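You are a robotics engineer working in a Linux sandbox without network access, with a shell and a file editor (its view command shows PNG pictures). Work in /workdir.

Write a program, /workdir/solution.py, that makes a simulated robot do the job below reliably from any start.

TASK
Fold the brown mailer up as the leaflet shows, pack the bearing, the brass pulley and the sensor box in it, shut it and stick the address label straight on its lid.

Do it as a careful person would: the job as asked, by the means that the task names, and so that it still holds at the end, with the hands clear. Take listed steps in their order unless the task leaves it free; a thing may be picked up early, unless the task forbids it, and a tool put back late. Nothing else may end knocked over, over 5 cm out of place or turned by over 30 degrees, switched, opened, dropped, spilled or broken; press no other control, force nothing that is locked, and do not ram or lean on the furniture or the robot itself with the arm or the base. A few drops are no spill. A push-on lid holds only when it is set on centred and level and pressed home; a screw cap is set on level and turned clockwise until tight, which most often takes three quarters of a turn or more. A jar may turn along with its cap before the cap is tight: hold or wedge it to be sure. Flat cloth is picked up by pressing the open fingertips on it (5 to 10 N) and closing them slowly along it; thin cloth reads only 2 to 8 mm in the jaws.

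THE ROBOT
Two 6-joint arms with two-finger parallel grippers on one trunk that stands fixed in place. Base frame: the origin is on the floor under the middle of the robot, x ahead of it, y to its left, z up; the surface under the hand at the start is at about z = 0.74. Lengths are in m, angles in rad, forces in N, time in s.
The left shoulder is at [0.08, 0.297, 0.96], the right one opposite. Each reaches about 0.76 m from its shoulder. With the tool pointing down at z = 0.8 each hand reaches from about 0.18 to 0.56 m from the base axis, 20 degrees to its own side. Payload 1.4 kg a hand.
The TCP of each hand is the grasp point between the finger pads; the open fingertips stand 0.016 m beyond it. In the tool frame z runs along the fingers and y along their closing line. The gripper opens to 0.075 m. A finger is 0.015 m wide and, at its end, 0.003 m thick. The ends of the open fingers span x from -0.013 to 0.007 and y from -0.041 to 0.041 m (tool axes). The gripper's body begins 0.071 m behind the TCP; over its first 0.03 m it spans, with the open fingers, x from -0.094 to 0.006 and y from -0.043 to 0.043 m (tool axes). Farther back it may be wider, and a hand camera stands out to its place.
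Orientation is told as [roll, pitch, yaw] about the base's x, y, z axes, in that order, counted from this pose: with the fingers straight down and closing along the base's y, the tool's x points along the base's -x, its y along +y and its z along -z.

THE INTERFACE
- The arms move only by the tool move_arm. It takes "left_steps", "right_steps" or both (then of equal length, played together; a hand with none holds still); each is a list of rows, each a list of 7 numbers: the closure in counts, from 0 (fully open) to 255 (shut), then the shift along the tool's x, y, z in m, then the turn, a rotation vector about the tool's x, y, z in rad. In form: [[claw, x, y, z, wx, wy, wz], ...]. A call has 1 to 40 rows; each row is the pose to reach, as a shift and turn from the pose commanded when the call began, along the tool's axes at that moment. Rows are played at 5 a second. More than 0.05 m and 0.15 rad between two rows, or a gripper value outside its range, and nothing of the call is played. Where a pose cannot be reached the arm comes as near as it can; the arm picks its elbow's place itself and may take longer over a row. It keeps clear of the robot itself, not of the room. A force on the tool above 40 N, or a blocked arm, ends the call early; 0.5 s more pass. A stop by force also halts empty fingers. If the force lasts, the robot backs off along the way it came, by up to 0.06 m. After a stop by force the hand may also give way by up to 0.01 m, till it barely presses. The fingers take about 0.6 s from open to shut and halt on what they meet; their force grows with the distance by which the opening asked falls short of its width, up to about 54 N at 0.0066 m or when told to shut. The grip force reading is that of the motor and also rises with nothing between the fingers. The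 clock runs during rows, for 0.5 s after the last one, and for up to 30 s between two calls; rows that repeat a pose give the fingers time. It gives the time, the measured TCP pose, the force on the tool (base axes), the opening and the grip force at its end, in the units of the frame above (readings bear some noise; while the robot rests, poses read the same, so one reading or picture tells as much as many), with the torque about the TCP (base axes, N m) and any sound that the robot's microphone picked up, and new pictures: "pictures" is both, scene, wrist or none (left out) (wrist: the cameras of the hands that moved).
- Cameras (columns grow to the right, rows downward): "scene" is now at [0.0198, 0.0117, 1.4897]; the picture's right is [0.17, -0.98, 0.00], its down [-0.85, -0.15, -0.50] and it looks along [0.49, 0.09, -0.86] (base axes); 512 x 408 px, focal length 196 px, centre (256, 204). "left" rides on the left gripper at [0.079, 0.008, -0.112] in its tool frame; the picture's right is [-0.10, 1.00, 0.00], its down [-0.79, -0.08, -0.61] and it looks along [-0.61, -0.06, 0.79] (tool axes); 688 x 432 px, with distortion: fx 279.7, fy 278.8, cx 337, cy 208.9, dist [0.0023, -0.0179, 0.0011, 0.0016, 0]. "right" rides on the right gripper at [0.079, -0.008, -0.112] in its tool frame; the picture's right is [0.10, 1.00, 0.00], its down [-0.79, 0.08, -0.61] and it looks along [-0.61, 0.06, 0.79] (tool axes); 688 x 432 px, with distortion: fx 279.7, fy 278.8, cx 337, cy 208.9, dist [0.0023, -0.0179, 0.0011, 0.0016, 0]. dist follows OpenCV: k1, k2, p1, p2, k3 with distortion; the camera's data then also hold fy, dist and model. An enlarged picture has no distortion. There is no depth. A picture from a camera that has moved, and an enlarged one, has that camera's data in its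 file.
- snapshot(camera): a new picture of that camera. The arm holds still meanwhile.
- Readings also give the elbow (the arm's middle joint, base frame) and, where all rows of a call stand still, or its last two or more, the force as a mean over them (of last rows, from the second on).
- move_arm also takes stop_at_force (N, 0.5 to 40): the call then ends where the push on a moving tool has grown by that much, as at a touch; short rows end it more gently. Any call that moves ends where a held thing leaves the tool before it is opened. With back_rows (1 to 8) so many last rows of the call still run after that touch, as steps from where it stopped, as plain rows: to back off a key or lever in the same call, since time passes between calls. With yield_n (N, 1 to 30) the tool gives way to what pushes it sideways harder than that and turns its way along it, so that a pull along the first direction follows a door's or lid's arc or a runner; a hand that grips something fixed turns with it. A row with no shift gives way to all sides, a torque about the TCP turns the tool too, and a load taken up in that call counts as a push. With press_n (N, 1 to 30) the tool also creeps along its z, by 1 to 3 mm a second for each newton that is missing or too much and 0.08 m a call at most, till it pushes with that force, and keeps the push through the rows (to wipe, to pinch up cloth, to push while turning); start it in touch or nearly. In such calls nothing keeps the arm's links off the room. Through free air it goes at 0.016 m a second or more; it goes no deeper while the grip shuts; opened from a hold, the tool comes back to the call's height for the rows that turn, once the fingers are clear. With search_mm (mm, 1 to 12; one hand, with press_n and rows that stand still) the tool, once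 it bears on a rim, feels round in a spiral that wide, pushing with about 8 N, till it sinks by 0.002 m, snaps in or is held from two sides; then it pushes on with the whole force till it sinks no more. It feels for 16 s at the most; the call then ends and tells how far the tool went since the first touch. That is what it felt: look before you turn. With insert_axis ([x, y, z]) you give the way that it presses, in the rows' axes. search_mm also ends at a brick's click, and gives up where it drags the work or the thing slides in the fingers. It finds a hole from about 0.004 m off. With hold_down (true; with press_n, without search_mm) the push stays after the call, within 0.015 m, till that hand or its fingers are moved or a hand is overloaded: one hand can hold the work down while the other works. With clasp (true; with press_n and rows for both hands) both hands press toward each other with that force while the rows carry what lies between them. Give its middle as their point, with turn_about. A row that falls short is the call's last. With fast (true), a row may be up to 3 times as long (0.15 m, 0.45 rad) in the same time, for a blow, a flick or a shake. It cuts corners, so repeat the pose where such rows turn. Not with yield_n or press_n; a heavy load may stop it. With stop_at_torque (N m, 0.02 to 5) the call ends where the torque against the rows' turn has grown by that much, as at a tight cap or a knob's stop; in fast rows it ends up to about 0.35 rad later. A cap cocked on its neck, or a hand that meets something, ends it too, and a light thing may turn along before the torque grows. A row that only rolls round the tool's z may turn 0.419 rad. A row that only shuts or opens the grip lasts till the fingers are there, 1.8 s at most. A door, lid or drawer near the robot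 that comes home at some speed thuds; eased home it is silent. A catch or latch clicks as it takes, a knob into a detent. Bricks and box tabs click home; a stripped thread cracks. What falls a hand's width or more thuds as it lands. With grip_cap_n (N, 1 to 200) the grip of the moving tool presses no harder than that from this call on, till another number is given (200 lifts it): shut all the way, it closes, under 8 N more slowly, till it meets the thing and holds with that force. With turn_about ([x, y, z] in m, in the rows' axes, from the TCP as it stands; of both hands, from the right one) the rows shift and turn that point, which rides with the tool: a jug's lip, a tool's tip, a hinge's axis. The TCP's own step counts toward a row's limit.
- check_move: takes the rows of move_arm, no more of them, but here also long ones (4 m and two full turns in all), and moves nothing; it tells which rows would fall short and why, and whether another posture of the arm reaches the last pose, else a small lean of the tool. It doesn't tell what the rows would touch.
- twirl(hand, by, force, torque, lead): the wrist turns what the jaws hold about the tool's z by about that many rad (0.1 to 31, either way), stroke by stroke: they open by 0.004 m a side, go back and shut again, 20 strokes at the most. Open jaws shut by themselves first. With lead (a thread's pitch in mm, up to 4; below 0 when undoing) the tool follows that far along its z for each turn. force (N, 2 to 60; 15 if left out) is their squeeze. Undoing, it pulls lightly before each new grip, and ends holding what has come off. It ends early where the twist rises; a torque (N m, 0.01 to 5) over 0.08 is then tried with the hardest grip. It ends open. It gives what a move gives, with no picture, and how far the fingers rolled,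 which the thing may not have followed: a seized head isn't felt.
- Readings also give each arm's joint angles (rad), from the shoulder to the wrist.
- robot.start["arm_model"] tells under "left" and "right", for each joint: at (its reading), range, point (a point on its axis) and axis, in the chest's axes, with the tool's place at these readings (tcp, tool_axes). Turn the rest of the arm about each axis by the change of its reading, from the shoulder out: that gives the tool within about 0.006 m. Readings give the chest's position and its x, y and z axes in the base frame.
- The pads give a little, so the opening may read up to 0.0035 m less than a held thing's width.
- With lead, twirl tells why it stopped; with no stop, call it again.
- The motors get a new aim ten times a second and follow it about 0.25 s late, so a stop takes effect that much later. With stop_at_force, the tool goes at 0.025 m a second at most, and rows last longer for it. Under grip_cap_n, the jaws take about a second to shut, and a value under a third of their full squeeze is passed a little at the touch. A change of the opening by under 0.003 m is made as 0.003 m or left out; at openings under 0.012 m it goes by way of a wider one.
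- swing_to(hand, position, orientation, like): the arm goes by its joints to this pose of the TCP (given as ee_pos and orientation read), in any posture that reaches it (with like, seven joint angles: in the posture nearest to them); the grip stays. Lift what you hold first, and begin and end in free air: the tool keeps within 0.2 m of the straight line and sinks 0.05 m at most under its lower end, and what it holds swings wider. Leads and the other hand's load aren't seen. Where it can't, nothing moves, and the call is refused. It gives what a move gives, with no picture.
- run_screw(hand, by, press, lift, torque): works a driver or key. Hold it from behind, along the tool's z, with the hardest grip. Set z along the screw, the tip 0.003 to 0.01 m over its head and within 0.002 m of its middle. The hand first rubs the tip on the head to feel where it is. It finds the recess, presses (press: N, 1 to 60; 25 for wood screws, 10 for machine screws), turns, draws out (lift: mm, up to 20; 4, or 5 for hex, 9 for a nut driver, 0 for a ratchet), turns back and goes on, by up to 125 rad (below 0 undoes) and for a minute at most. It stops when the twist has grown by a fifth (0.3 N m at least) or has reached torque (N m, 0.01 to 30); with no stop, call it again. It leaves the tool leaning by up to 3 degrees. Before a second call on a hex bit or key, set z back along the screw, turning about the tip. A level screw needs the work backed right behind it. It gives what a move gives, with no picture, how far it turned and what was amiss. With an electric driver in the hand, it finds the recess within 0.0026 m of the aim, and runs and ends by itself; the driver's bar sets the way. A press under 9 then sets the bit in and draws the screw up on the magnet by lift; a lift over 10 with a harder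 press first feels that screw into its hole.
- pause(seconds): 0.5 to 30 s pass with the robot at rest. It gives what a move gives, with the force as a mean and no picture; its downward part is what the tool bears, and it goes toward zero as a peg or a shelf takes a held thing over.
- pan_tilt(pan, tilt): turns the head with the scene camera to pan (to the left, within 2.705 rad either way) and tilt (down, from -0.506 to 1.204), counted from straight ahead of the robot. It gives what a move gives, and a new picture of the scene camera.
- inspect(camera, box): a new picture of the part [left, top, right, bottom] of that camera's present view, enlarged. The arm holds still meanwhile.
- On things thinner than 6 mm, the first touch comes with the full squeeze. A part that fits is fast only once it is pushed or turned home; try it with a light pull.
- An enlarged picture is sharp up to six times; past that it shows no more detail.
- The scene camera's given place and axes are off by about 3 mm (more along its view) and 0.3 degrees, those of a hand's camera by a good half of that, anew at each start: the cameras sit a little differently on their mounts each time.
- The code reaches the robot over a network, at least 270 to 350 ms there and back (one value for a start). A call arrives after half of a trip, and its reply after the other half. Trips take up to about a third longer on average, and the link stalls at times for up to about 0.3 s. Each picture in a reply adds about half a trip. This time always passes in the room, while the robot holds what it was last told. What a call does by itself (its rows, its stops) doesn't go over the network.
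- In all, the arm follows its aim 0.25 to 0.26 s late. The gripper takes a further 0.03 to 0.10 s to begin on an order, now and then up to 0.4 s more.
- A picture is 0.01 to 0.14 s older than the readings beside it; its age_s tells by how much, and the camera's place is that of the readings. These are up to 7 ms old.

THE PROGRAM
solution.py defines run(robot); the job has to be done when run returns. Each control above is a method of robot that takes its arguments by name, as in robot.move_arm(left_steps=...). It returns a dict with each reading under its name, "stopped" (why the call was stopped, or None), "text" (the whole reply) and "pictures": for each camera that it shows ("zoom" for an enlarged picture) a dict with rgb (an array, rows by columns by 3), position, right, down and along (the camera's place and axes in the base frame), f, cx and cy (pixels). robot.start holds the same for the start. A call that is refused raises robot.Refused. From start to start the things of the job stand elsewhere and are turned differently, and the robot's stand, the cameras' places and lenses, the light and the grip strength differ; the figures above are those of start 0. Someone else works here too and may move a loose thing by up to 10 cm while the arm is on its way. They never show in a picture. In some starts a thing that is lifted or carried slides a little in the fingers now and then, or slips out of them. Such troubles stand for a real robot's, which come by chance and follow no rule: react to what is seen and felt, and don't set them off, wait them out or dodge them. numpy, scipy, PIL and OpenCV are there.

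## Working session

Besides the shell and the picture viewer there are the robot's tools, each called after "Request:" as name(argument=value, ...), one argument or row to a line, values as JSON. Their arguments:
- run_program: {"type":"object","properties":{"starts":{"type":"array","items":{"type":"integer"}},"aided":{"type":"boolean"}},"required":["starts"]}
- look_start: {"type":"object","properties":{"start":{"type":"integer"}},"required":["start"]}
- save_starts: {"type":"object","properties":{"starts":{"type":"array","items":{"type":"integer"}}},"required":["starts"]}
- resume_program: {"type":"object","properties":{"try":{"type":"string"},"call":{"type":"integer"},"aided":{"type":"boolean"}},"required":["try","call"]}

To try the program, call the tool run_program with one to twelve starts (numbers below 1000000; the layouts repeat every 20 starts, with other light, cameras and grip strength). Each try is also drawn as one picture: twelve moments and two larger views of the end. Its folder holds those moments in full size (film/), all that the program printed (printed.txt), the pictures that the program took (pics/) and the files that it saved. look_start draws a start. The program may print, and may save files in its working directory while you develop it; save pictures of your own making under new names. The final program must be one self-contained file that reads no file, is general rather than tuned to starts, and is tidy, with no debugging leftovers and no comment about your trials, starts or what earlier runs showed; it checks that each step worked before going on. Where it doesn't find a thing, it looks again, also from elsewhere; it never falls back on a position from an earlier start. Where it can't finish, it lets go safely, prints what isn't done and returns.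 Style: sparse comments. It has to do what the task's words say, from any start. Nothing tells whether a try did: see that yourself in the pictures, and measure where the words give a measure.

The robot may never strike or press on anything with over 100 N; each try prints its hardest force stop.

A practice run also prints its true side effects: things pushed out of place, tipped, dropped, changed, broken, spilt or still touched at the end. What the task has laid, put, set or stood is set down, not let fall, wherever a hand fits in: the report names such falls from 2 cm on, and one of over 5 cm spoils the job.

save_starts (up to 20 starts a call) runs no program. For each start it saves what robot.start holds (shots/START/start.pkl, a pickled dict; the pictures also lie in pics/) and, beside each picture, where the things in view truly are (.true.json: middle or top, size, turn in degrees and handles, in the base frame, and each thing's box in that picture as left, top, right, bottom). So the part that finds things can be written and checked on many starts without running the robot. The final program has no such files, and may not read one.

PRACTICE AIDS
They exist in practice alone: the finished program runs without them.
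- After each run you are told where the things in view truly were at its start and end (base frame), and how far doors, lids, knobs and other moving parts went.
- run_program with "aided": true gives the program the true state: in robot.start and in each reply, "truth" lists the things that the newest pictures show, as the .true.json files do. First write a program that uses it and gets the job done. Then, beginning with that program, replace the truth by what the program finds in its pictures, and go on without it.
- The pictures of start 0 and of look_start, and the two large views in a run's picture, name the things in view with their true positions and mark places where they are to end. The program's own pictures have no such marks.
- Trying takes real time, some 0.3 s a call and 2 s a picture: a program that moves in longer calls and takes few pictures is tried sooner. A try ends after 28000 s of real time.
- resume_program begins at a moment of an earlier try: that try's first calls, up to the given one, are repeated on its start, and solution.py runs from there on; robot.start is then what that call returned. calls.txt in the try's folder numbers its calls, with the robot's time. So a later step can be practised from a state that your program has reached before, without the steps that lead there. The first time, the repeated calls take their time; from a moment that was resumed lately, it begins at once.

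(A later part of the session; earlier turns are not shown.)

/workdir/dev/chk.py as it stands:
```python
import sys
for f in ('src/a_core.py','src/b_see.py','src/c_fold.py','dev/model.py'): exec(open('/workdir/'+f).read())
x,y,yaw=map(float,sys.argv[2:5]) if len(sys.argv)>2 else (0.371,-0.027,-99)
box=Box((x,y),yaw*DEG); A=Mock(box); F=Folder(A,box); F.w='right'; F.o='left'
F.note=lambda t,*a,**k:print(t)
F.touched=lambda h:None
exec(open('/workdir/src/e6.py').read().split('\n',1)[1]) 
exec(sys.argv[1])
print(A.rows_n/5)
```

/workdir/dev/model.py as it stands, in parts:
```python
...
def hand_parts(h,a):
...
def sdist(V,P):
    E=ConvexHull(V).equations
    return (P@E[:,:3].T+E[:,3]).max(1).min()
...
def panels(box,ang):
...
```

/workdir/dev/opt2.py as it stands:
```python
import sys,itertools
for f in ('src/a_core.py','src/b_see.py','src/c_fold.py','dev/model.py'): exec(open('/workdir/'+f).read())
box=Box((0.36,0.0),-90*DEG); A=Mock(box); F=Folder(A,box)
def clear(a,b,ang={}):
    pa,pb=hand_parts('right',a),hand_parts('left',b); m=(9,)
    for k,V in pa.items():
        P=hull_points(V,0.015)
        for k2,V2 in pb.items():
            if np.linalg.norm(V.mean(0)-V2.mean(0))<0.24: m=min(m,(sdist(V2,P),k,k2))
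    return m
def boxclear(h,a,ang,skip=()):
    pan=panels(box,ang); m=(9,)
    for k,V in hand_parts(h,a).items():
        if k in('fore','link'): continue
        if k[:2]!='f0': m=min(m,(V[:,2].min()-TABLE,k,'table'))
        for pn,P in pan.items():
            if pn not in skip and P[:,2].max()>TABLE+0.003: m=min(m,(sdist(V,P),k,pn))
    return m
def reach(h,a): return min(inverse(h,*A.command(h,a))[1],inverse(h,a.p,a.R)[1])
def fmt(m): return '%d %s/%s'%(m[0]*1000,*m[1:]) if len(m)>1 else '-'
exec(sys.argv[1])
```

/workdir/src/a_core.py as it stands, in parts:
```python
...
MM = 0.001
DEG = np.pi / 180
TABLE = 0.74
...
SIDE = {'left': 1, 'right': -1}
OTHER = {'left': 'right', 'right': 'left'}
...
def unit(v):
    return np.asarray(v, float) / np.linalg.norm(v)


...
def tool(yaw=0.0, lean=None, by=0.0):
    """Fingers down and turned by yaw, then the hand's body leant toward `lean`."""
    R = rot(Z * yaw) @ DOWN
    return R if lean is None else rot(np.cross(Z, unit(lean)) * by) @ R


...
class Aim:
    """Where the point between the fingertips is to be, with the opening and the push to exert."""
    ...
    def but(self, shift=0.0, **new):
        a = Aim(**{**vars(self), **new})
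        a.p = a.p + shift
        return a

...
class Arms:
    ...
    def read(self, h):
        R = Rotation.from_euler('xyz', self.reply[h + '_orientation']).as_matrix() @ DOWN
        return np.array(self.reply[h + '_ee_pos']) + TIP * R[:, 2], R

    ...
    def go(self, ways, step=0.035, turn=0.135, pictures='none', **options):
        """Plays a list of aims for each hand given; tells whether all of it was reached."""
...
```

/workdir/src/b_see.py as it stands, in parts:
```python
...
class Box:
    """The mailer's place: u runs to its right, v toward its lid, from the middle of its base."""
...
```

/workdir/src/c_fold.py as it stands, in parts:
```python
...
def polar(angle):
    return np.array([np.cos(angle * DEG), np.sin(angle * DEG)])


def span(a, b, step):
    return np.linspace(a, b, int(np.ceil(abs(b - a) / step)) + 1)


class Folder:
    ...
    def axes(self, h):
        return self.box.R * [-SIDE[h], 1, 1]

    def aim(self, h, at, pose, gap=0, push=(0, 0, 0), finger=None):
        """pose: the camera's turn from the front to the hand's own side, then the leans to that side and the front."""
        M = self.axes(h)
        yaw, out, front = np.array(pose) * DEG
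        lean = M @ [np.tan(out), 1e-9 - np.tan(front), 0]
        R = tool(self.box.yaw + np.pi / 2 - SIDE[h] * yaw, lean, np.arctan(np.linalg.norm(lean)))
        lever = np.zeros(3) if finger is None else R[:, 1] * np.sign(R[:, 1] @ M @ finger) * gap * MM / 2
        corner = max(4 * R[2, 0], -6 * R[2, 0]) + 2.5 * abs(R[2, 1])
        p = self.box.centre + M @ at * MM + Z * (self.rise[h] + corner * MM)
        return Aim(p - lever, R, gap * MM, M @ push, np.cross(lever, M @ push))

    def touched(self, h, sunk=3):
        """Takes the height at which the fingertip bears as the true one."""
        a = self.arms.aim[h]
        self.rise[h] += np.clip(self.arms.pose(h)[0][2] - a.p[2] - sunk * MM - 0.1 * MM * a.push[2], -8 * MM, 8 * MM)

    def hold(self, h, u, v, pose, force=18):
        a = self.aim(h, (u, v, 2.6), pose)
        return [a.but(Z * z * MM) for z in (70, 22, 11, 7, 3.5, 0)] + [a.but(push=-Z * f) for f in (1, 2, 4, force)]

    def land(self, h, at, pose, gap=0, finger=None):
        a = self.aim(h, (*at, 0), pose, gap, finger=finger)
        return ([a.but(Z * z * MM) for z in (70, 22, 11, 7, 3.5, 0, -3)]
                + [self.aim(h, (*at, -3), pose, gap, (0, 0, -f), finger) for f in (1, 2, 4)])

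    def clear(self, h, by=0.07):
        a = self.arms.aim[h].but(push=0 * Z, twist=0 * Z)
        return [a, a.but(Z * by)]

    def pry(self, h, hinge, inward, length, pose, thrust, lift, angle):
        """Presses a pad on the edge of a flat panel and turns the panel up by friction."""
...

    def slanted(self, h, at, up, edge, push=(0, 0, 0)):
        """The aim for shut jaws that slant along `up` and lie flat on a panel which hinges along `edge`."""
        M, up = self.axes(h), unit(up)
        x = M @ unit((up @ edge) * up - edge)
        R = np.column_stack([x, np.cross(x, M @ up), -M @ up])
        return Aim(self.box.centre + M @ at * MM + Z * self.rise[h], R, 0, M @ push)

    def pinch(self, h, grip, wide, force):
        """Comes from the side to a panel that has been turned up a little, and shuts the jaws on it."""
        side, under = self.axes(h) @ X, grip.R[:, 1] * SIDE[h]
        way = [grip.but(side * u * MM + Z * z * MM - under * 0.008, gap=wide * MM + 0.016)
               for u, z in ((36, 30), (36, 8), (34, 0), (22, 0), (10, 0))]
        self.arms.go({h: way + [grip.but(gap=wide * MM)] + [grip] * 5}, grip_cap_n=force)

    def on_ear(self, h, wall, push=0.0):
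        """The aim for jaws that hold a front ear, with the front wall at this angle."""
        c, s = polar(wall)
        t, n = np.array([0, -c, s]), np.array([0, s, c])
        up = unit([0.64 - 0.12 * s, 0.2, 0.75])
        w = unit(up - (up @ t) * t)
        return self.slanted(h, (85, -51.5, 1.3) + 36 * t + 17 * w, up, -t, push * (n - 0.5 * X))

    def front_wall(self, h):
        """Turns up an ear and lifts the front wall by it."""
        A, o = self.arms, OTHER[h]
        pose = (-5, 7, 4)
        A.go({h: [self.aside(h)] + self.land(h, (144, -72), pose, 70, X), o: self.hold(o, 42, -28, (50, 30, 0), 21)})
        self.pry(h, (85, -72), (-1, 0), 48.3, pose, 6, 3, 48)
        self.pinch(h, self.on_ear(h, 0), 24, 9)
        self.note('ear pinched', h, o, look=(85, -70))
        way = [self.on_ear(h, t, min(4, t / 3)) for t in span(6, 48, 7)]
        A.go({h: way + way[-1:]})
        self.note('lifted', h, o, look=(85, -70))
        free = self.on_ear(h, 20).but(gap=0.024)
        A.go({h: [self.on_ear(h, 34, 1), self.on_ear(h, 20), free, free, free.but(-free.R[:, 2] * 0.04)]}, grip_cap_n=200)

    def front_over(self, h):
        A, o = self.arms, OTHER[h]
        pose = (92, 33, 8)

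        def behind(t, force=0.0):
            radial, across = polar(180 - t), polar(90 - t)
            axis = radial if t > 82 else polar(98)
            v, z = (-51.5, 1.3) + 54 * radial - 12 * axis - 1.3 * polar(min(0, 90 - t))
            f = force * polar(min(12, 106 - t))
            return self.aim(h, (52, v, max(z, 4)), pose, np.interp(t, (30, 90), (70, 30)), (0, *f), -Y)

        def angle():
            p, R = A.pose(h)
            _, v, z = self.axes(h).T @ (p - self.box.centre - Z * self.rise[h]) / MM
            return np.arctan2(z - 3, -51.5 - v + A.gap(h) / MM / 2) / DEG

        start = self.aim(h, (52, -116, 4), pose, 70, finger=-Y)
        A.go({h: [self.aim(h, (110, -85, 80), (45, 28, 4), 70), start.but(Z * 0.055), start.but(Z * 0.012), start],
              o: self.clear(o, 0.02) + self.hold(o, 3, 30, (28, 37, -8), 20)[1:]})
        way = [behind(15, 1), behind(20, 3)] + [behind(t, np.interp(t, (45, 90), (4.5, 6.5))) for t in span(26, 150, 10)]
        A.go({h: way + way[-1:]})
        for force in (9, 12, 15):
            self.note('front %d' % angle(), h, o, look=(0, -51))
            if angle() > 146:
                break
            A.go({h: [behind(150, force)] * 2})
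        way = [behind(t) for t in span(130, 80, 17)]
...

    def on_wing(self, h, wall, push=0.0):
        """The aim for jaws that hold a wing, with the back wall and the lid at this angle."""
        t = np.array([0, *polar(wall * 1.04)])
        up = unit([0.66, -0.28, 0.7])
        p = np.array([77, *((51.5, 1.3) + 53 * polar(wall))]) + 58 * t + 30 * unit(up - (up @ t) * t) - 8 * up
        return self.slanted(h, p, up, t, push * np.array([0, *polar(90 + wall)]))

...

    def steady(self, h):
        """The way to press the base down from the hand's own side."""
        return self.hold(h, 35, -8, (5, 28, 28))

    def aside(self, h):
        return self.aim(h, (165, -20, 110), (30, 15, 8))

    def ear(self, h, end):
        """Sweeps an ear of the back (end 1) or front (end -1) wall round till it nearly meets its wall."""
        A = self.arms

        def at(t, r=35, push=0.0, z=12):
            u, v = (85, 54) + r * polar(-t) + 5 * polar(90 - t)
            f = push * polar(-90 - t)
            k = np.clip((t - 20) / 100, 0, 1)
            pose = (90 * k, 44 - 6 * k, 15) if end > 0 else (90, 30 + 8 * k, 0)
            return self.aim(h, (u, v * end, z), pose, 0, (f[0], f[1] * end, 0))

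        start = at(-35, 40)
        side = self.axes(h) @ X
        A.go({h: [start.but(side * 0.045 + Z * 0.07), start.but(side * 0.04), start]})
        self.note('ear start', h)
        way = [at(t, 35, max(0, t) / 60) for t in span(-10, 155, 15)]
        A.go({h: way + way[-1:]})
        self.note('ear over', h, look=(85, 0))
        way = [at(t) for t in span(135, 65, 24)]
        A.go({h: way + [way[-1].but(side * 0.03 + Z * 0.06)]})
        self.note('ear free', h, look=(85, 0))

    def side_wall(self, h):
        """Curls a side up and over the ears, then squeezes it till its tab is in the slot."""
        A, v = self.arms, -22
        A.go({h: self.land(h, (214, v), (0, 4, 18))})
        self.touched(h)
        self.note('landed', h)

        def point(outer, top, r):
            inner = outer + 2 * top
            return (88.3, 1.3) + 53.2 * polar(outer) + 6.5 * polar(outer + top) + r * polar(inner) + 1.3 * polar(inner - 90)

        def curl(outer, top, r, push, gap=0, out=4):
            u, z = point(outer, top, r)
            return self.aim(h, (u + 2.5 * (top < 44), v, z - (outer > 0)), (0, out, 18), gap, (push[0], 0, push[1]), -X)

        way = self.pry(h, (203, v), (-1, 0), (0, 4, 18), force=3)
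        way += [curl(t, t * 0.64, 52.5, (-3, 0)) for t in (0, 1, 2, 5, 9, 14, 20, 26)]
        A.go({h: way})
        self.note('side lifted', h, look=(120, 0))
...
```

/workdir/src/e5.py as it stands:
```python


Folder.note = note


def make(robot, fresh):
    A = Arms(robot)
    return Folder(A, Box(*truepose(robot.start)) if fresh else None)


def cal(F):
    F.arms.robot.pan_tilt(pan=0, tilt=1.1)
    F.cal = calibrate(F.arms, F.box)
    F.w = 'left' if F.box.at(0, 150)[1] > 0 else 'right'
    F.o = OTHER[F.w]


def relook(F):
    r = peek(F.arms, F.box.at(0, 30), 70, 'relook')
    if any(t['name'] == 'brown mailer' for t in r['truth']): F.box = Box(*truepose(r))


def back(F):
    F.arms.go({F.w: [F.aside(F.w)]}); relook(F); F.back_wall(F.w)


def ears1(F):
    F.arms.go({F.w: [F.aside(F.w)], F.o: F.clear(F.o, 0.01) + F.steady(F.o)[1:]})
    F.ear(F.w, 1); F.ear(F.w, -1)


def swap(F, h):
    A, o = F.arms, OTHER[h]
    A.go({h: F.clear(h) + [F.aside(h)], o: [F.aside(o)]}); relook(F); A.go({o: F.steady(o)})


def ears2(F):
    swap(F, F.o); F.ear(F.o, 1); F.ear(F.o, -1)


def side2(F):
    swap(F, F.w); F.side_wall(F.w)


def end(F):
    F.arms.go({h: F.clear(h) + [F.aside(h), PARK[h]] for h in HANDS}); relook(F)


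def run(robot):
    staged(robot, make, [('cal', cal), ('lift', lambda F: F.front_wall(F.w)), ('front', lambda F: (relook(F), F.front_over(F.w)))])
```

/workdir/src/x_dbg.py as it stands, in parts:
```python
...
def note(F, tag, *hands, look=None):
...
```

```bash
cd /workdir && python3 - <<'E'
s=open('src/c_fold.py').read()
a=s.index("    def aim(self"); b=s.index("    def touched")
s=s[:a]+'''    def place(self, h, at, R, gap, push, finger):
        """The aim that puts the middle of the fingertips, or the tip toward `finger`, at this place."""
        M = self.axes(h)
        lever = np.zeros(3) if finger is None else R[:, 1] * np.sign(R[:, 1] @ M @ finger) * gap * MM / 2
        p = self.box.centre + M @ at * MM + Z * self.rise[h]
        return Aim(p - lever, R, gap * MM, M @ push, np.cross(lever, M @ push))

    def aim(self, h, at, pose, gap=0, push=(0, 0, 0), finger=None):
        """pose: the camera's turn from the front to the hand's own side, then the leans to that side and the front."""
        yaw, out, front = np.array(pose) * DEG
        lean = self.axes(h) @ [np.tan(out), 1e-9 - np.tan(front), 0]
        R = tool(self.box.yaw + np.pi / 2 - SIDE[h] * yaw, lean, np.arctan(np.linalg.norm(lean)))
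        corner = max(4 * R[2, 0], -6 * R[2, 0]) + 2.5 * abs(R[2, 1])
        return self.place(h, at + corner * Z, R, gap, push, finger)

    def slanted(self, h, at, up, edge, push=(0, 0, 0), gap=0, finger=None):
        """Fingers that slant along `up`, their pads along `edge` and the camera away from it."""
        M, up = self.axes(h), unit(up)
        x = M @ unit((up @ edge) * up - edge)
        return self.place(h, at, np.column_stack([x, np.cross(x, M @ up), -M @ up]), gap, push, finger)

'''+s[b:]
a=s.index("    def slanted(self, h, at, up, edge, push=(0, 0, 0)):"); b=s.index("    def pinch")
s=s[:a]+s[b:]
a=s.index("    def front_wall"); b=s.index("    def on_wing")
s=s[:a]+'''    def front_wall(self, h):
        """Turns up an ear and lifts the front wall by it."""
        A, o = self.arms, OTHER[h]
        pose = (-5, 7, 4)
        A.go({h: [self.aside(h)] + self.land(h, (144, -72), pose, 70, X), o: self.hold(o, 36, -24, (50, 32, -4), 21)})
        self.pry(h, (85, -72), (-1, 0), 48.3, pose, 6, 3, 48)
        self.pinch(h, self.on_ear(h, 0), 24, 18)
        self.note('ear pinched', h, o, look=(85, -70))
        way = [self.on_ear(h, t, min(7, t / 3)) for t in span(6, 56, 7)]
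        A.go({h: way + way[-1:]})
        self.note('lifted', h, o, look=(85, -70))
        free = self.on_ear(h, 24).but(gap=0.024)
        A.go({h: [self.on_ear(h, 38, 2), self.on_ear(h, 24), free, free, free.but(-free.R[:, 2] * 0.04)]}, grip_cap_n=200)

    def on_wall(self, h, wall, gap=0, push=(0, 0), depth=24):
        """The aim for jaws astride the end of the front wall, the outer pad on its top edge."""
        t, n = np.array([0, *polar(180 - wall)]), np.array([0, *polar(90 - wall)])
        hand = np.array([0, *polar(180 - max(wall, 72))])
        slant = np.interp(wall, (60, 140), (32, 42)) * DEG
        p = (72, -51.5, 1.3) + 54 * t - depth * hand - 1.3 * n * (gap > 0)
        return self.slanted(h, np.maximum(p, (0, -200, 6)), np.cos(slant) * hand + np.sin(slant) * X, -X, (0, *push), gap, -Y)

    def front_over(self, h):
        """Gets behind the front wall, pushes it up, then grips it and bends it over."""
        A, o = self.arms, OTHER[h]
        start = self.on_wall(h, 15, 70).but(-self.axes(h) @ Y * 0.012)
        way = [self.aim(h, (115, -85, 80), (45, 28, 8), 70), start.but(Z * 0.055), start.but(Z * 0.015), start]
        way += [self.on_wall(h, 18, 70, (2, 0)), self.on_wall(h, 20, 70, (5, 1))]
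        for t in span(26, 76, 8):
            thrust, across = np.interp(t, (35, 70), (4.5, 0)), np.interp(t, (20, 34, 76), (1.5, 4.5, 5.5))
            push = across * polar(90 - t) - thrust * polar(180 - t)
            way.append(self.on_wall(h, t, np.interp(t, (30, 76), (70, 34)), push, np.interp(t, (35, 76), (20, 24))))
        A.go({h: way + way[-1:]})
        self.note('pushed', h, o, look=(0, -51))
        A.go({h: [self.on_wall(h, 76, 20, (4, 0)), self.on_wall(h, 78, 0, (2, -1))] + [self.on_wall(h, 80, 0, (0, -3))] * 4})
        self.note('gripped', h, o, look=(0, -51))
        A.go({o: self.clear(o, 0.03) + [self.aside(o)]})
        way = [self.on_wall(h, t, 0, (0, -5)).but(twist=-0.3 * self.box.u) for t in span(86, 144, 8)]
        A.go({h: way + way[-1:]})
        self.note('bent', h, look=(0, -51))
        free = self.on_wall(h, 82).but(gap=0.03)
        way = [self.on_wall(h, t, 0, (0, -3)) for t in span(130, 82, 12)]
        A.go({h: way + [free, free, free.but(Z * 0.05)]})
        self.note('released', h, look=(0, -51))

'''+s[s.index("    def on_wing"):]
open('src/c_fold.py','w').write(s)
E
cat src/e6.py; python3 dev/chk.py 'F.front_wall("right"); A.ang=dict(front=22,rfe=25);A.skip=("front",); F.front_over("right")'
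```

```text
exec(open('/workdir/src/e5.py').read())


def test(F):
    A, h, o = F.arms, F.w, F.o
    hold = F.hold(o, 20, 20, (50, 42, -15), 24)
    A.go({h: [F.aside(h)], o: hold})
    V = [((90, 42, 13), 70, 10, 0), ((90, 42, 13), 70, 7, 0), ((90, 35, 9), 70, 8, 0), ((90, 35, 14), 75, 10, 0), ((90, 35, 14), 75, 6, 0),
         ((100, 35, 12), 75, 8, 0), ((80, 35, 14), 75, 8, 0), ((90, 42, 13), 70, 10, 3), ((90, 25, 12), 75, 8, 0), ((90, 42, 13), 70, 10, 0)]
    for k, (pose, gap, C, wait) in enumerate(V):
        fin, e, u = -Y, -105.7, 30 if pose[1] > 30 else 55
        at = lambda s, z, f, dn: F.aim(h, (u, e - s, z), pose, gap, (0, f, -dn), fin)
        if not A.go({h: F.land(h, (u, e - 11), pose, gap, fin)[1:]}):
            A.go({o: hold[3:]}); continue
        F.touched(h); p0 = A.pose(h)[0]
        way = [at(s, 0, f, 5) for s, f in ((10, 1), (10, 2), (8, 3), (4, 3.5), (0, 3.5), (0, 4.5), (0, 6), (0, (6 + C) / 2), (0, C))]
        way += way[-1:] * wait + [at(0, 0, C, d) for d in (3, 1, 0)]
        way += way[-1:] * wait + [at(0, z, C, -d) for z, d in ((1, 0.8), (3, 2), (5, 2))]
        A.go({h: way}); print(V[k], 'rise %.1f' % (F.rise[h] * 1000), 'moved', np.round(F.axes(h).T @ (A.pose(h)[0] - p0) * 1000, 1), 'F', np.round(F.axes(h).T @ A.force(h)), end='')
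        r = peek(A, F.box.at(0, -100), 30)
        F.box = Box(*truepose(r))
        A.go({h: [at(0, 2, 5, 0), at(0, 0, 2, 1), at(12, 5, 0, 0), at(12, 14, 0, 0), at(-8, 14, 0, 0), at(-8, 9, 0, 0), at(-8, 6, 0, 0), at(-8, 3, 0, 0), at(-8, 2, 0, 1), at(-8, 2, 0, 2), at(-8, 2, 0, 7), at(-8, 2, 0, 7), at(-8, 20, 0, 0)]})


def run(robot):
    staged(robot, make, [('cal', cal), ('test', test)])
  29 rows: hands 38 body/f2+1@22 | l reach 13  | r reach 16  | r x 178 
  15 rows: hands 29 body/f2+1@4 | r x 178 
edge
   6 rows: hands 27 body/f2+1@5 | r x 180 
pried
   3 rows: hands 30 body/f2+1@0
  15 rows: hands 62 body/f3+1@0 | r x 178 
ear pinched
  10 rows: hands 88 f1-1/body@0 | r x 185 
lifted
   7 rows: hands 94 f1-1/body@4
  30 rows: hands 23 link/f2-1@29 | r box 0 f0+1/rfe@22 | r reach 33  | r x 199 
pushed
   6 rows: hands 42 body/body@2 | r box 14 f0+1/rfe@0 | r reach 43 
gripped
  11 rows: hands 42 body/body@0
  11 rows: r box 16 f0+1/rfe@0 | r reach 33  | r z 14 body
bent
  14 rows: r box 12 f0+1/rfe@10 | r reach 47 
released
42.2
```

```bash
cd /workdir && ./mk e5
```

```text
smoke ok: == after front call 34 real 3
```

Request:
resume_program(
  try="022_start1",
  call=4,
  aided=true,
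)

```text
start 1: the program ran to its end; ended at 70 s after 24 calls; force stops 0; side effects: none; picture: runs/041_start1/film.png
truly, at the start (base frame, m): brown mailer middle [0.371, -0.027, 0.741], turned -99.0 degrees; bearing middle [0.399, 0.262, 0.749], turned -117.0 degrees; brown mailer inside top [0.375, -0.028, 0.743], turned -99.0 degrees; brass pulley middle [0.486, 0.278, 0.753], turned -111.0 degrees; sensor box middle [0.547, 0.114, 0.753], turned 149.0 degrees; address label middle [0.46, -0.329, 0.815], turned -91.0 degrees; brown mailer right front ear middle [0.278, -0.121, 0.741], turned to -0.0 degrees (shut 90.0, open 0.0); brown mailer right outer wall middle [0.353, -0.141, 0.741], turned to -0.0 degrees (shut 90.0, open 0.0); brown mailer right wall top middle [0.348, -0.17, 0.741], turned to -0.0 degrees (shut 90.0, open 0.0); brown mailer front wall middle [0.294, -0.015, 0.741], turned to 0.0 degrees (shut 90.0, open 0.0); brown mailer right inner wall middle [0.343, -0.199, 0.741], turned to -0.0 degrees (shut 90.0, open 0.0); brown mailer right back ear middle [0.43, -0.145, 0.741], turned to 0.0 degrees (shut 90.0, open 0.0); brown mailer left front ear middle [0.313, 0.091, 0.741], turned to -0.0 degrees (shut 90.0, open 0.0); brown mailer back wall middle [0.448, -0.04, 0.741], turned to -0.0 degrees (shut 90.0, open 0.0); brown mailer left inner wall middle [0.399, 0.144, 0.741], turned to -0.0 degrees (shut 90.0, open 0.0); brown mailer left wall top middle [0.394, 0.116, 0.741], turned to -0.0 degrees (shut 90.0, open 0.0)
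truly, at the end (base frame, m): brown mailer middle [0.364, -0.021, 0.742], turned -101.0 degrees; brown mailer inside top [0.367, -0.021, 0.743], turned -101.0 degrees; brass pulley middle [0.486, 0.278, 0.753], turned -111.0 degrees; sensor box middle [0.547, 0.114, 0.753], turned 149.0 degrees; address label middle [0.46, -0.329, 0.815], turned -91.0 degrees; label feeder middle [0.504, -0.33, 0.777], turned -91.0 degrees; brown mailer right inner wall middle [0.332, -0.191, 0.743], turned to -0.0 degrees (shut 90.0, open 0.0)
truly, parts that move: brown mailer right front ear turns from 90 (shut) to 0 (open) degrees: -0 at the start, -6.2 to 50.3 on the way, 3.7 at the end; brown mailer right outer wall turns from 90 (shut) to 0 (open) degrees: -0 at the start, -0 to 3.2 on the way, 0.4 at the end; brown mailer right wall top turns from 90 (shut) to 0 (open) degrees: -0 at the start, -0 to 0.9 on the way, 0.9 at the end; brown mailer front wall turns from 90 (shut) to 0 (open) degrees: 0 at the start, 0 to 137.3 on the way, 74.1 at the end; brown mailer right inner wall turns from 90 (shut) to 0 (open) degrees: -0 at the start, -0 to -0 on the way, -0 at the end; brown mailer right back ear turns from 90 (shut) to 0 (open) degrees: 0 at the start, 0 to 3 on the way, 1.3 at the end; brown mailer left front ear turns from 90 (shut) to 0 (open) degrees: -0 at the start, -2 to 0.3 on the way, -1.2 at the end; brown mailer back wall turns from 90 (shut) to 0 (open) degrees: -0 at the start, -0 to -0 on the way, 0 at the end
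```

```bash
cd /workdir && ./lg 041; ./wz 041 s 4 0.6
```

```text
## 041_start1
resumed cal mismatch 0.0004 10.5 10.5
 6 [20] edge: r [ 92 -67 14] err [-6 2 2] gap 70 l [ 38 -24 4] err [ 2 0 -2] gap 0
 7 [22] pried: r [ 77 -68 43] err [-6 1 2] gap 70 l [ 39 -24 4] err [ 3 0 -2] gap 0
 rfe=48 | [0.371, -0.027, 0.741] yaw -99.0 tilt 0
 11 [31] ear pinched: r [ 98 -88 14] err [ 2 -1 0] gap 2 l [ 38 -24 4] err [ 2 0 -2] gap 0
 rfe=50 | [0.371, -0.027, 0.741] yaw -99.0 tilt 0
 13 [34] lifted: r [ 96 -62 40] err [-1 -1 2] gap 3 l [ 39 -25 5] err [ 3 -1 -1] gap 0
 rfe=50 fw=45 low=1.9 lfe=0.3 lbe=1.5 | [0.369, -0.026, 0.744] yaw -101.0 tilt 2
== after lift call 15 real 85
 relook rfe=27 fw=21 low=1.0 lfe=0.3 lbe=1.4 | [0.37, -0.026, 0.741] yaw -101.0 tilt 0
 17 [45] pushed: r [ 73 -30 40] err [ 1 14 6] gap 34 l [ 37 -23 4] err [ 3 1 -2] gap 0
 rfe=27 fw=72 lfe=0.3 low=0.7 lbe=1.4 | [0.376, -0.025, 0.741] yaw -97.0 tilt 0
 19 [48] gripped: r [ 71 -45 35] err [-1 12 4] gap 3 l [ 37 -22 4] err [ 3 2 -2] gap 0
 rfe=-6 fw=75 lfe=0.3 low=0.7 lbe=1.4 | [0.376, -0.025, 0.741] yaw -97.0 tilt 0
 22 [55] bent: r [ 75 -27 24] err [3 0 5] gap 3
 rfe=-4.3 row=3.2 rwt=0.5 fw=137 rbe=3.0 lfe=-2.0 low=-1.1 | [0.378, -0.025, 0.75] yaw -107.0 tilt 5
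 24 [59] released: r [ 74 -56 80] err [ 2 -1 -2] gap 30
 rfe=3.7 row=0.4 fw=74 rwt=0.9 lfe=-1.2 liw=0.3 lwt=0.3 low=0.4 rbe=1.3 | [0.364, -0.021, 0.742] yaw -101.0 tilt 0
== after front call 26 real 166
```

View /tmp/m.png

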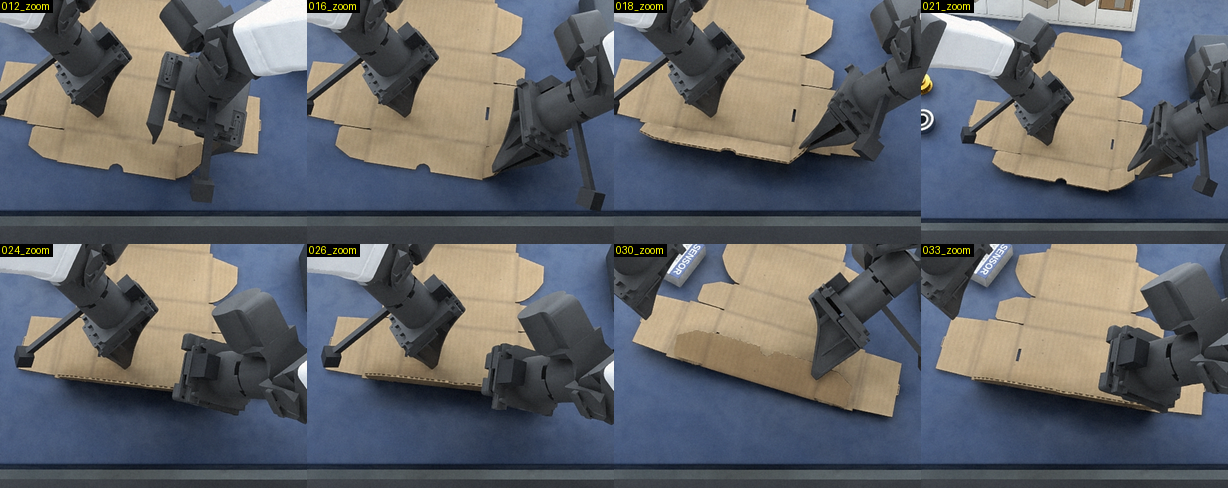

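```bash
cd /workdir && python3 dev/chk.py 'A.ang=dict(front=75); A.aim["right"]=F.aside("right");A.aim["left"]=F.aside("left"); A.sent={h:A.command(h,A.aim[h]) for h in HANDS}; F.back_wall("right")' 0.364 -0.021 -101
```

```text
  22 rows: hands 36 body/f2+1@16
  15 rows: hands 28 body/f2+1@14
edge
   7 rows: hands 19 body/f2+1@6
pried
   3 rows: hands 22 body/f2+1@0
  15 rows: hands 58 body/f3+1@0
wing pinched
  25 rows: hands 93 f2-1/cam@18 | l box 14 body/front@18
  10 rows: hands 53 j5/body@9
wall 80
   6 rows: hands 60 j5/body@0
  32 rows: hands 82 f2+1/f3+1@0 | l box 14 body/front@0
moved
  21 rows: r reach 15 
wall 138
  17 rows: r reach 21 
released
44.5
```

```bash
cd /workdir && cat > /tmp/s3.py <<'E'
def earaim(h,end,t,pose,r=35,z=14):
    u,v=(85,56)+r*polar(-t)+5*polar(90-t)
    return F.aim(h,(u,v*end,z),pose)
hold=F.hold('left',35,-8,(60,32,14))[-1]
for x0 in (0.37,):
  F.box=box=Box((x0,0.0),-90*DEG)
  for end in (1,-1):
    print('end',end)
    for t in (-30,0,30,60,90,120,150):
        res=[]
        for yaw in (0,30,60,90,120):
          for out in (20,30,40,50):
            for fr in (-10,0,10,20,30):
                a=earaim('right',end,t,(yaw,out,fr)); r=reach('right',a)
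                if r<0.25: continue
                allp=np.vstack(list(hand_parts('right',a).values())); x=allp[allp[:,2]<0.87][:,0].min()
                if x<0.19: continue
                m=min(boxclear('right',a,dict(front=w,back=w,rbe=0 if end>0 else 80),('rbe' if end>0 else 'rfe',)) for w in (72,84))
                res.append((m[0],yaw,out,fr,m,r))
        res.sort(reverse=True)
        print(t,' | '.join('%d,%d,%d: %s r%.2f'%(y,o,f,fmt(m),r) for _,y,o,f,m,r in res[:5]))
E
time python3 dev/opt2.py 'exec(open("/tmp/s3.py").read())'
```

```text
end 1
-30 0,50,-10: 15 body/rwing r0.62 | 0,50,0: 15 body/rwing r0.67 | 0,50,10: 15 body/rwing r0.70 | 0,50,20: 14 body/rwing r0.74 | 0,50,30: 14 body/rwing r0.81
0 0,50,10: 21 body/rwing r0.69 | 0,50,20: 21 body/rwing r0.74 | 0,50,30: 20 body/rwing r0.80 | 0,50,0: 20 body/rwing r0.67 | 120,50,30: 19 body/rwing r0.48
30 120,50,20: 22 body/rwing r0.44 | 0,50,30: 21 body/rwing r0.77 | 0,50,20: 20 body/rwing r0.74 | 0,50,10: 19 body/rwing r0.70 | 120,50,30: 19 body/rfe r0.49
60 120,50,20: 22 f0+1/back r0.50 | 120,40,20: 21 body/rwing r0.51 | 90,40,30: 20 body/rfe r0.54 | 120,50,10: 18 body/rwing r0.42 | 120,30,20: 17 body/rwing r0.54
90 90,20,20: 18 body/rfe r0.82 | 90,30,20: 17 body/rwing r0.73 | 90,40,20: 17 body/rwing r0.67 | 120,50,10: 17 body/rwing r0.49 | 120,40,20: 15 body/rfe r0.57
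120 90,20,20: 15 body/rwing r0.88 | 90,30,20: 14 body/rwing r0.78 | 90,40,20: 13 body/rwing r0.71 | 90,50,30: 13 cam/table r0.55 | 90,50,20: 12 body/rwing r0.66
150 90,20,30: 12 f0-1/back r0.83 | 90,30,30: 12 f0-1/back r0.73 | 90,40,30: 11 f0-1/back r0.66 | 90,50,30: 10 body/rwing r0.62 | 120,30,20: 9 body/rwing r0.65
end -1
-30 120,30,10: 26 f0-1/front r0.36 | 120,40,10: 25 f0+1/front r0.28 | 60,40,20: 25 f0+1/front r0.32 | 120,40,0: 25 f0-1/front r0.43 | 120,20,10: 24 f1-1/front r0.47
0 90,40,0: 29 f1+1/front r0.59 | 90,40,10: 29 f1+1/front r0.43 | 90,40,-10: 29 f1+1/front r0.76 | 90,40,20: 29 f1+1/front r0.30 | 120,50,10: 26 cam/table r0.30
30 120,40,-10: 30 f0-1/front r0.34 | 90,40,-10: 28 f0-1/front r0.83 | 120,40,0: 28 f1+1/front r0.43 | 120,50,20: 27 f1+1/table r0.26 | 90,40,0: 27 f1-1/front r0.67
60 120,40,-10: 26 f1+1/front r0.36 | 60,40,30: 25 f1+1/front r0.39 | 30,30,30: 24 f2+1/flap r0.47 | 120,50,10: 24 f0+1/front r0.45 | 90,40,0: 23 f0-1/front r0.74
90 90,40,0: 22 f1-1/rbe r0.79 | 90,40,10: 21 f1+1/front r0.64 | 90,30,0: 19 j5/flap r0.88 | 0,50,30: 18 f0+1/front r0.50 | 90,30,10: 18 f1+1/front r0.71
120 90,40,0: 20 f1-1/rbe r0.81 | 90,50,0: 17 cam/table r0.73 | 90,50,10: 16 cam/table r0.59 | 90,50,-10: 15 f1-1/rbe r0.69 | 90,40,-10: 14 f1-1/rbe r0.85
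150 90,50,-10: 14 f0+1/front r0.70 | 90,40,-10: 8 j5/flap r0.86 | 90,50,0: 8 f1+1/front r0.69 | 90,20,0: 7 f1+1/front r1.02 | 90,40,0: 7 f1+1/front r0.78
real	2m16.602s
user	2m3.575s
sys	0m2.283s
```

```bash
cd /workdir && cat >> dev/opt2.py <<'E'
E
python3 - <<'E'
s=open('/workdir/dev/opt2.py').read()
s=s.replace("""def boxclear(h,a,ang,skip=()):
    pan=panels(box,ang); m=(9,)""","""_C={}
def boxclear(h,a,ang,skip=()):
    key=(tuple(F.box.centre),F.box.yaw,tuple(sorted(ang.items())))
    if key not in _C: _C[key]={k:v for k,v in panels(F.box,ang).items() if v[:,2].max()>TABLE+0.003}
    pan=_C[key]; m=(9,)""").replace("""        for pn,P in pan.items():
            if pn not in skip and P[:,2].max()>TABLE+0.003: m=min(m,(sdist(V,P),k,pn))""","""        E=ConvexHull(V).equations; lo,hi=V.min(0)-0.035,V.max(0)+0.035
        for pn,P in pan.items():
            if pn in skip: continue
            P=P[((P>lo)&(P<hi)).all(1)]
            if len(P): m=min(m,((P@E[:,:3].T+E[:,3]).max(1).min(),k,pn))""")
s=s.replace("exec(sys.argv[1])","""def xmin(h,a):
    allp=np.vstack(list(hand_parts(h,a).values())); return allp[allp[:,2]<0.87][:,0].min()
exec(sys.argv[1])""")
open('/workdir/dev/opt2.py','w').write(s)
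E
cat > /tmp/s3.py <<'E'
def earaim(h,end,t,pose,r=35,z=14):
    u,v=(85,56)+r*polar(-t)+5*polar(90-t)
    return F.aim(h,(u,v*end,z),pose)
F.box=box=Box((0.37,0.0),-90*DEG)
W=[earaim('right',1,150,(90,34,24)),earaim('right',-1,150,(90,45,-5))]
res=[]
for u in (25,40,55):
 for v in (-10,0,10):
  for yaw in (0,30,60,90,120):
    for out in (10,22,34):
      for fr in (0,10,20):
        a=F.hold('left',u,v,(yaw,out,fr))[-1]; r=reach('left',a)
        if r<0.25 or xmin('left',a)<0.19: continue
        m=min(boxclear('left',a,dict(front=w,back=w,lbe=e,lfe=e)) for w,e in ((82,0),(80,85)))
        if m[0]<0.008: continue
        c=min(clear(w,a) for w in W)
        res.append((min(m[0],c[0]/2),u,v,yaw,out,fr,fmt(m),fmt(c),r))
res.sort(reverse=True)
for r in res[:12]: print(r[1:])
E
time python3 dev/opt2.py 'exec(open("/tmp/s3.py").read())'
```

```text
(25, 10, 90, 34, 10, '10 j5/flap', '-2 f2+1/f3-1', np.float64(0.8691105916245649))
(55, 10, 90, 10, 10, '12 j5/flap', '-3 f2+1/body', np.float64(1.1041398271419414))
(55, 0, 90, 10, 10, '11 body/front', '-3 f2+1/body', np.float64(1.0665485510289776))
(55, -10, 90, 10, 10, '11 f3-1/lfe', '-3 f2+1/body', np.float64(1.0302517358358068))
(40, -10, 90, 22, 10, '8 body/front', '-5 f2+1/body', np.float64(0.899991603110764))
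(40, 10, 90, 22, 10, '12 j5/flap', '-5 f2+1/body', np.float64(0.975568216499183))
(40, 0, 90, 22, 10, '8 body/front', '-5 f2+1/body', np.float64(0.9372138146955367))
(55, 0, 120, 10, 0, '8 f1-1/lfe', '-6 f2+1/body', np.float64(0.6887984027756573))
(40, 0, 60, 22, 20, '8 body/front', '-6 f2+1/body', np.float64(0.8485932353113936))
(55, 10, 120, 10, 10, '8 f2-1/front', '-7 f2+1/body', np.float64(0.7221234067425402))
(40, 0, 120, 22, 0, '9 f1-1/lfe', '-7 f2+1/body', np.float64(0.6692403932403548))
(25, 10, 120, 22, 10, '8 body/lfe', '-7 f2+1/body', np.float64(0.7351839507304747))
real	0m26.229s
user	0m23.009s
sys	0m0.432s
```

```bash
cd /workdir && python3 - <<'E'
s=open('src/c_fold.py').read()
s=s.replace("""    def on_wall(self, h, wall, gap=0, push=(0, 0), depth=24):""","""    def on_wall(self, h, wall, gap=0, push=(0, 0), depth=24, u=72):""")
s=s.replace("slant = np.interp(wall, (60, 140), (32, 42)) * DEG","slant = np.interp(wall, (40, 76), (32, 41)) * DEG").replace("p = (72, -51.5, 1.3) + 54","p = (u, -51.5, 1.3) + 54")
a=s.index("    def steady(self"); b=s.index("    def aside")
s=s[:a]+'''    def steady(self, h):
        """Grips the front wall and presses the mailer down by it."""
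        def at(wall, gap=0, down=0):
            return self.on_wall(h, wall, gap, (0, -down), 26, 52)
        wide = at(82).but(gap=0.04)
        self.arms.go({h: [self.aside(h), wide.but(Z * 0.05), wide] + [at(82)] * 4 + [at(86, 0, 4), at(88, 0, 16)]})

'''+s[b:]
a=s.index("    def ear(self")
s=s[:a]+'''    def ear(self, h, end):
        """Sweeps an ear of the back (end 1) or front (end -1) wall round till it nearly meets its wall."""
        A = self.arms

        def at(t, r=36, push=0.0):
            u, v = (85, 56 if end > 0 else 53) + r * polar(-t) + 4 * polar(90 - t)
            f = push * polar(-90 - t)
            k = np.clip((t - 20) / 70, 0, 1)
            pose = (118 - 28 * k, 50 - 16 * k, 27 - 3 * k) if end > 0 else (90, 40 + 5 * k, -3)
            return self.aim(h, (u, v * end, 14), pose, 0, (f[0], f[1] * end, 0))

        start = at(-30, 40)
        side = self.axes(h) @ X
        A.go({h: [start.but(side * 0.055 + Z * 0.06), start.but(side * 0.04), start]})
        self.note('ear start', h)
        way = [at(t, 36, max(0, t) / 60) for t in span(-10, 155, 15)]
        A.go({h: way + way[-1:]})
        self.note('ear over', h, look=(85, 0))
        way = [at(t) for t in span(135, 60, 25)]
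        A.go({h: way + [way[-1].but(side * 0.04 + Z * 0.05)]})
        self.note('ear free', h, look=(85, 0))

    def side_wall(self, h):
        """Curls a side up and over the ears, then squeezes it till its tab is in the slot."""
        A, v = self.arms, -22
        pose = (-6, 6, 10)
        A.go({h: self.land(h, (212, v), pose, 70, X)})
        self.pry(h, (88.3, v), (-1, 0), 112.2, pose, 4.5, 2, 44)

        def point(outer, top, r):
            inner = outer + 2 * top
            return (88.3, 1.3) + 53.2 * polar(outer) + 6.5 * polar(outer + top) + r * polar(inner) + 2.6 * polar(inner - 90)

        def curl(outer, top, r, push, gap=0, out=4):
            u, z = point(outer, top, r)
            return self.aim(h, (u + 2.5 * (top < 44), v, z), (0, out, 18), gap, (push[0], 0, push[1]), -X)

        start = self.aim(h, (212, v, 16), (0, 28, 18))
        A.go({h: [A.aim[h].but(Z * 0.05), self.aim(h, (215, v, 95), (0, 20, 15), 0), start]})
        self.note('side behind', h, look=(120, 0))
        way = [self.aim(h, (185, v, 18), (0, 28, 18), 0, (-1, 0, 0))]
        way += [curl(t, top, r, (-2, 0), g, out) for t, top, r, g, out in (
            (26, 8, 32, 0, 26), (36, 14, 34, 10, 22), (47, 20, 36, 25, 18), (60, 25, 36, 45, 14), (75, 30, 36, 60, 10),
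            (86, 34, 36, 70, 8), (93, 38, 36, 70, 8))]
        way += [curl(93, 43, 36, (-1.5, -1.5), 70, 8)]
        A.go({h: way})
        self.note('side over', h, look=(120, 0))
        way = [curl(91, top, 38, (0, -1.5), g, out) for top, g, out in
               ((50, 66, 7), (56, 56, 6), (62, 44, 5), (68, 36, 4), (74, 29, 2), (80, 22, 0))]
        A.go({h: way})
        self.note('side down', h, look=(85, 0))
        last = self.aim(h, (85, v, 12), (0, 0, 18))
        A.go({h: [last.but(gap=0.014)] + [last] * 6}, grip_cap_n=30)
        self.note('squeezed', h, look=(85, 0))
        A.go({h: [last.but(gap=0.03)] * 3 + [last.but(Z * 0.08, gap=0.03)]}, grip_cap_n=200)
        self.note('side free', h, look=(85, 0))
'''
open('src/c_fold.py','w').write(s)
s=open('src/e5.py').read()
a=s.index("def ears1"); b=s.index("def end(F)")
s=s[:a]+'''def ears1(F):
    F.arms.go({F.w: [F.aside(F.w)], F.o: F.clear(F.o, 0.04) + [F.aside(F.o)]}); relook(F)
    F.steady(F.o); F.note('steady', F.o, look=(0, -51))
    F.ear(F.w, 1); F.ear(F.w, -1)


def side1(F):
    F.side_wall(F.w)


'''+s[b:]
s=s.replace("(relook(F), F.front_over(F.w)))])","(relook(F), F.front_over(F.w))), ('back', back), ('ears1', ears1), ('side1', side1)])")
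open('src/e5.py','w').write(s)
E
python3 dev/chk.py 'A.ang=dict(front=80,back=76); A.aim["right"]=F.aside("right");A.aim["left"]=F.aside("left"); A.sent={h:A.command(h,A.aim[h]) for h in HANDS}; F.steady("left"); A.skip=("rbe",);F.ear("right",1);A.ang["rbe"]=82;A.skip=("rfe",);F.ear("right",-1);A.ang["rfe"]=82;A.skip=();F.side_wall("right")' 0.364 -0.021 -101
```

```text
  20 rows: l box -4 f1-1/front@16
  17 rows: hands 118 f0-1/f3+1@16 | r box 15 body/rwing@16 | r reach 40 
ear start
  13 rows: hands 7 f2+1/f2+1@10 | r box 10 f0-1/back@12 | r reach 32 
ear over
   7 rows: hands 8 f2+1/f2+1@0 | r box 17 f0-1/back@0 | r reach 33 
ear free
   8 rows: hands 87 body/f2+1@7 | r reach 29 
ear start
  13 rows: hands 48 f2-1/f3-1@12 | r box 12 f1+1/front@12 | r reach 39 
ear over
   6 rows: hands 53 f2-1/f3-1@0 | r box 21 f0-1/rbe@2
ear free
  23 rows: hands 108 f2+1/f2+1@20 | r box 10 f2+1/rwing@18 | r x 189 
  14 rows: hands 95 f2-1/f2+1@4 | r box 2 f2+1/rwing@12 | r x 190 
edge
   6 rows: hands 95 body/f2+1@5 | r box 2 f2+1/rwing@0 | r x 197 
pried
   3 rows: hands 100 body/f2+1@0 | r box 20 f0+1/rfe@0
   7 rows: hands 125 body/f2+1@0 | r reach 35  | r x 159 
side behind
   9 rows: hands 45 f2-1/f2+1@8 | r box 8 f2+1/flap@8 | r reach 36  | r x 164 
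side over
   6 rows: hands 35 f2-1/f2+1@2 | r box -2 f0-1/rfe@5 | r x 191 
side down
   7 rows: hands 50 f2+1/f2+1@0 | r box -4 f1-1/rfe@2 | r x 189 
squeezed
   6 rows: hands 48 f2+1/f2+1@0 | r box 6 f2-1/rwing@0 | r x 189 
side free
47.4
```

```bash
cd /workdir && python3 - <<'E'
s=open('src/c_fold.py').read()
a=s.index("    def steady(self"); b=s.index("    def aside")
s=s[:a]+'''    def steady(self, h, box):
        """Grips the front wall, slides the mailer to a new place and presses it down there."""
        def at(wall, gap=0, down=0):
            return self.on_wall(h, wall, gap, (0, -down), 26, 56)
        wide = at(82).but(gap=0.04)
        way = [self.aside(h), wide.but(Z * 0.05), wide] + [at(82)] * 4
        self.box = box
        self.arms.go({h: way + [at(84)] * 2 + [at(86, 0, 4), at(88, 0, 16)]}, step=0.02)

'''+s[b:]
s=s.replace("(118 - 28 * k, 50 - 16 * k, 27 - 3 * k)","(118 - 28 * k, 50 - 10 * k, 27 - 3 * k)")
s=s.replace("""pose = (-6, 6, 10)
        A.go({h: self.land(h, (212, v), pose, 70, X)})
        self.pry(h, (88.3, v), (-1, 0)""","""pose = (-6, 6, 13)
        A.go({h: self.land(h, (212, -30), pose, 70, X)})
        self.pry(h, (88.3, -30), (-1, 0)""")
open('src/c_fold.py','w').write(s)
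s=open('src/e5.py').read()
s=s.replace("F.steady(F.o); F.note('steady', F.o, look=(0, -51))","F.steady(F.o, Box((0.405, 0.0), -90 * DEG)); print(F.box.centre); relook(F)")
open('src/e5.py','w').write(s)
E
python3 dev/chk.py 'A.ang=dict(front=80,back=76); A.aim["right"]=F.aside("right");A.aim["left"]=F.aside("left"); A.sent={h:A.command(h,A.aim[h]) for h in HANDS}; F.steady("left",box); A.skip=("rbe",);F.ear("right",1);A.ang["rbe"]=82;A.skip=("rfe",);F.ear("right",-1);A.ang["rfe"]=82;A.skip=();F.side_wall("right")' 0.405 0 -90; ./mk e5
```

```text
  23 rows: l box -3 f1-1/front@20
  17 rows: r box 15 body/rwing@16 | r reach 29 
ear start
  13 rows: hands 19 body/f2+1@12 | r box 10 f0-1/back@12 | r reach 47 
ear over
   7 rows: hands 25 f2-1/f2+1@0 | r box 17 f0-1/back@0
ear free
   8 rows: hands 91 body/f2+1@7
ear start
  13 rows: hands 51 f2-1/f3-1@12 | r box 12 f1+1/front@12
ear over
   6 rows: hands 57 f2-1/f3-1@0 | r box 21 f0-1/rbe@2
ear free
  23 rows: hands 114 f2+1/f2+1@20 | r box 11 f2+1/rwing@20
  14 rows: hands 100 f2-1/f2+1@4 | r box 3 f2+1/rwing@10
edge
   6 rows: hands 99 body/f2+1@5 | r box 9 f2+1/rwing@0
pried
   3 rows: hands 104 body/f2+1@0 | r box 19 f0+1/rfe@0
   7 rows: hands 129 body/f2+1@0
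side behind
   9 rows: hands 49 f2-1/f2+1@8 | r box 8 f2+1/flap@8
side over
   6 rows: hands 37 f2-1/f2+1@2 | r box -2 f0-1/rfe@5
side down
   7 rows: hands 53 f2+1/f2+1@0 | r box -4 f1-1/rfe@2
squeezed
   6 rows: hands 49 f2+1/f2+1@0 | r box 6 f2-1/rwing@0
side free
48.0
smoke ok: == after side1 call 101 real 4
```

Request:
resume_program(
  try="041_start1",
  call=26,
  aided=true,
)

```text
start 1: the program ran to its end; ended at 191 s after 54 calls; force stops 0; side effects: none; picture: runs/042_start1/film.png
truly, at the start (base frame, m): brown mailer middle [0.371, -0.027, 0.741], turned -99.0 degrees; bearing middle [0.399, 0.262, 0.749], turned -117.0 degrees; brown mailer inside top [0.375, -0.028, 0.743], turned -99.0 degrees; brass pulley middle [0.486, 0.278, 0.753], turned -111.0 degrees; sensor box middle [0.547, 0.114, 0.753], turned 149.0 degrees; address label middle [0.46, -0.329, 0.815], turned -91.0 degrees; brown mailer right front ear middle [0.278, -0.121, 0.741], turned to -0.0 degrees (shut 90.0, open 0.0); brown mailer right outer wall middle [0.353, -0.141, 0.741], turned to -0.0 degrees (shut 90.0, open 0.0); brown mailer right wall top middle [0.348, -0.17, 0.741], turned to -0.0 degrees (shut 90.0, open 0.0); brown mailer front wall middle [0.294, -0.015, 0.741], turned to 0.0 degrees (shut 90.0, open 0.0); brown mailer right inner wall middle [0.343, -0.199, 0.741], turned to -0.0 degrees (shut 90.0, open 0.0); brown mailer right back ear middle [0.43, -0.145, 0.741], turned to 0.0 degrees (shut 90.0, open 0.0); brown mailer left front ear middle [0.313, 0.091, 0.741], turned to -0.0 degrees (shut 90.0, open 0.0); brown mailer back wall middle [0.448, -0.04, 0.741], turned to -0.0 degrees (shut 90.0, open 0.0); brown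 mailer left inner wall middle [0.399, 0.144, 0.741], turned to -0.0 degrees (shut 90.0, open 0.0); brown mailer left wall top middle [0.394, 0.116, 0.741], turned to -0.0 degrees (shut 90.0, open 0.0)
truly, at the end (base frame, m): brown mailer middle [0.387, 0.032, 0.779], turned -87.0 degrees; bearing middle [0.399, 0.262, 0.749], turned -117.0 degrees; brown mailer inside top [0.391, 0.033, 0.777], turned -87.0 degrees; sensor box middle [0.547, 0.114, 0.753], turned 149.0 degrees; address label middle [0.46, -0.329, 0.815], turned -91.0 degrees; label feeder middle [0.504, -0.33, 0.777], turned -91.0 degrees; brown mailer left inner wall middle [0.377, 0.206, 0.779], turned to 0.2 degrees (shut 90.0, open 0.0)
truly, parts that move: brown mailer right front ear turns from 90 (shut) to 0 (open) degrees: -0 at the start, -6.2 to 166.9 on the way, 89.2 at the end; brown mailer right outer wall turns from 90 (shut) to 0 (open) degrees: -0 at the start, -0 to 3.2 on the way, 0.3 at the end; brown mailer right wall top turns from 90 (shut) to 0 (open) degrees: -0 at the start, -0 to 10.2 on the way, 10.2 at the end; brown mailer front wall turns from 90 (shut) to 0 (open) degrees: 0 at the start, 0 to 137.3 on the way, 86.6 at the end; brown mailer right inner wall turns from 90 (shut) to 0 (open) degrees: -0 at the start, -1.5 to 4.6 on the way, -1.4 at the end; brown mailer right back ear turns from 90 (shut) to 0 (open) degrees: 0 at the start, -3.4 to 3 on the way, 0.3 at the end; brown mailer left front ear turns from 90 (shut) to 0 (open) degrees: -0 at the start, -2 to 0.3 on the way, -1.1 at the end; brown mailer back wall turns from 90 (shut) to 0 (open) degrees: -0 at the start, -0 to 69.8 on the way, 67.5 at the end
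```

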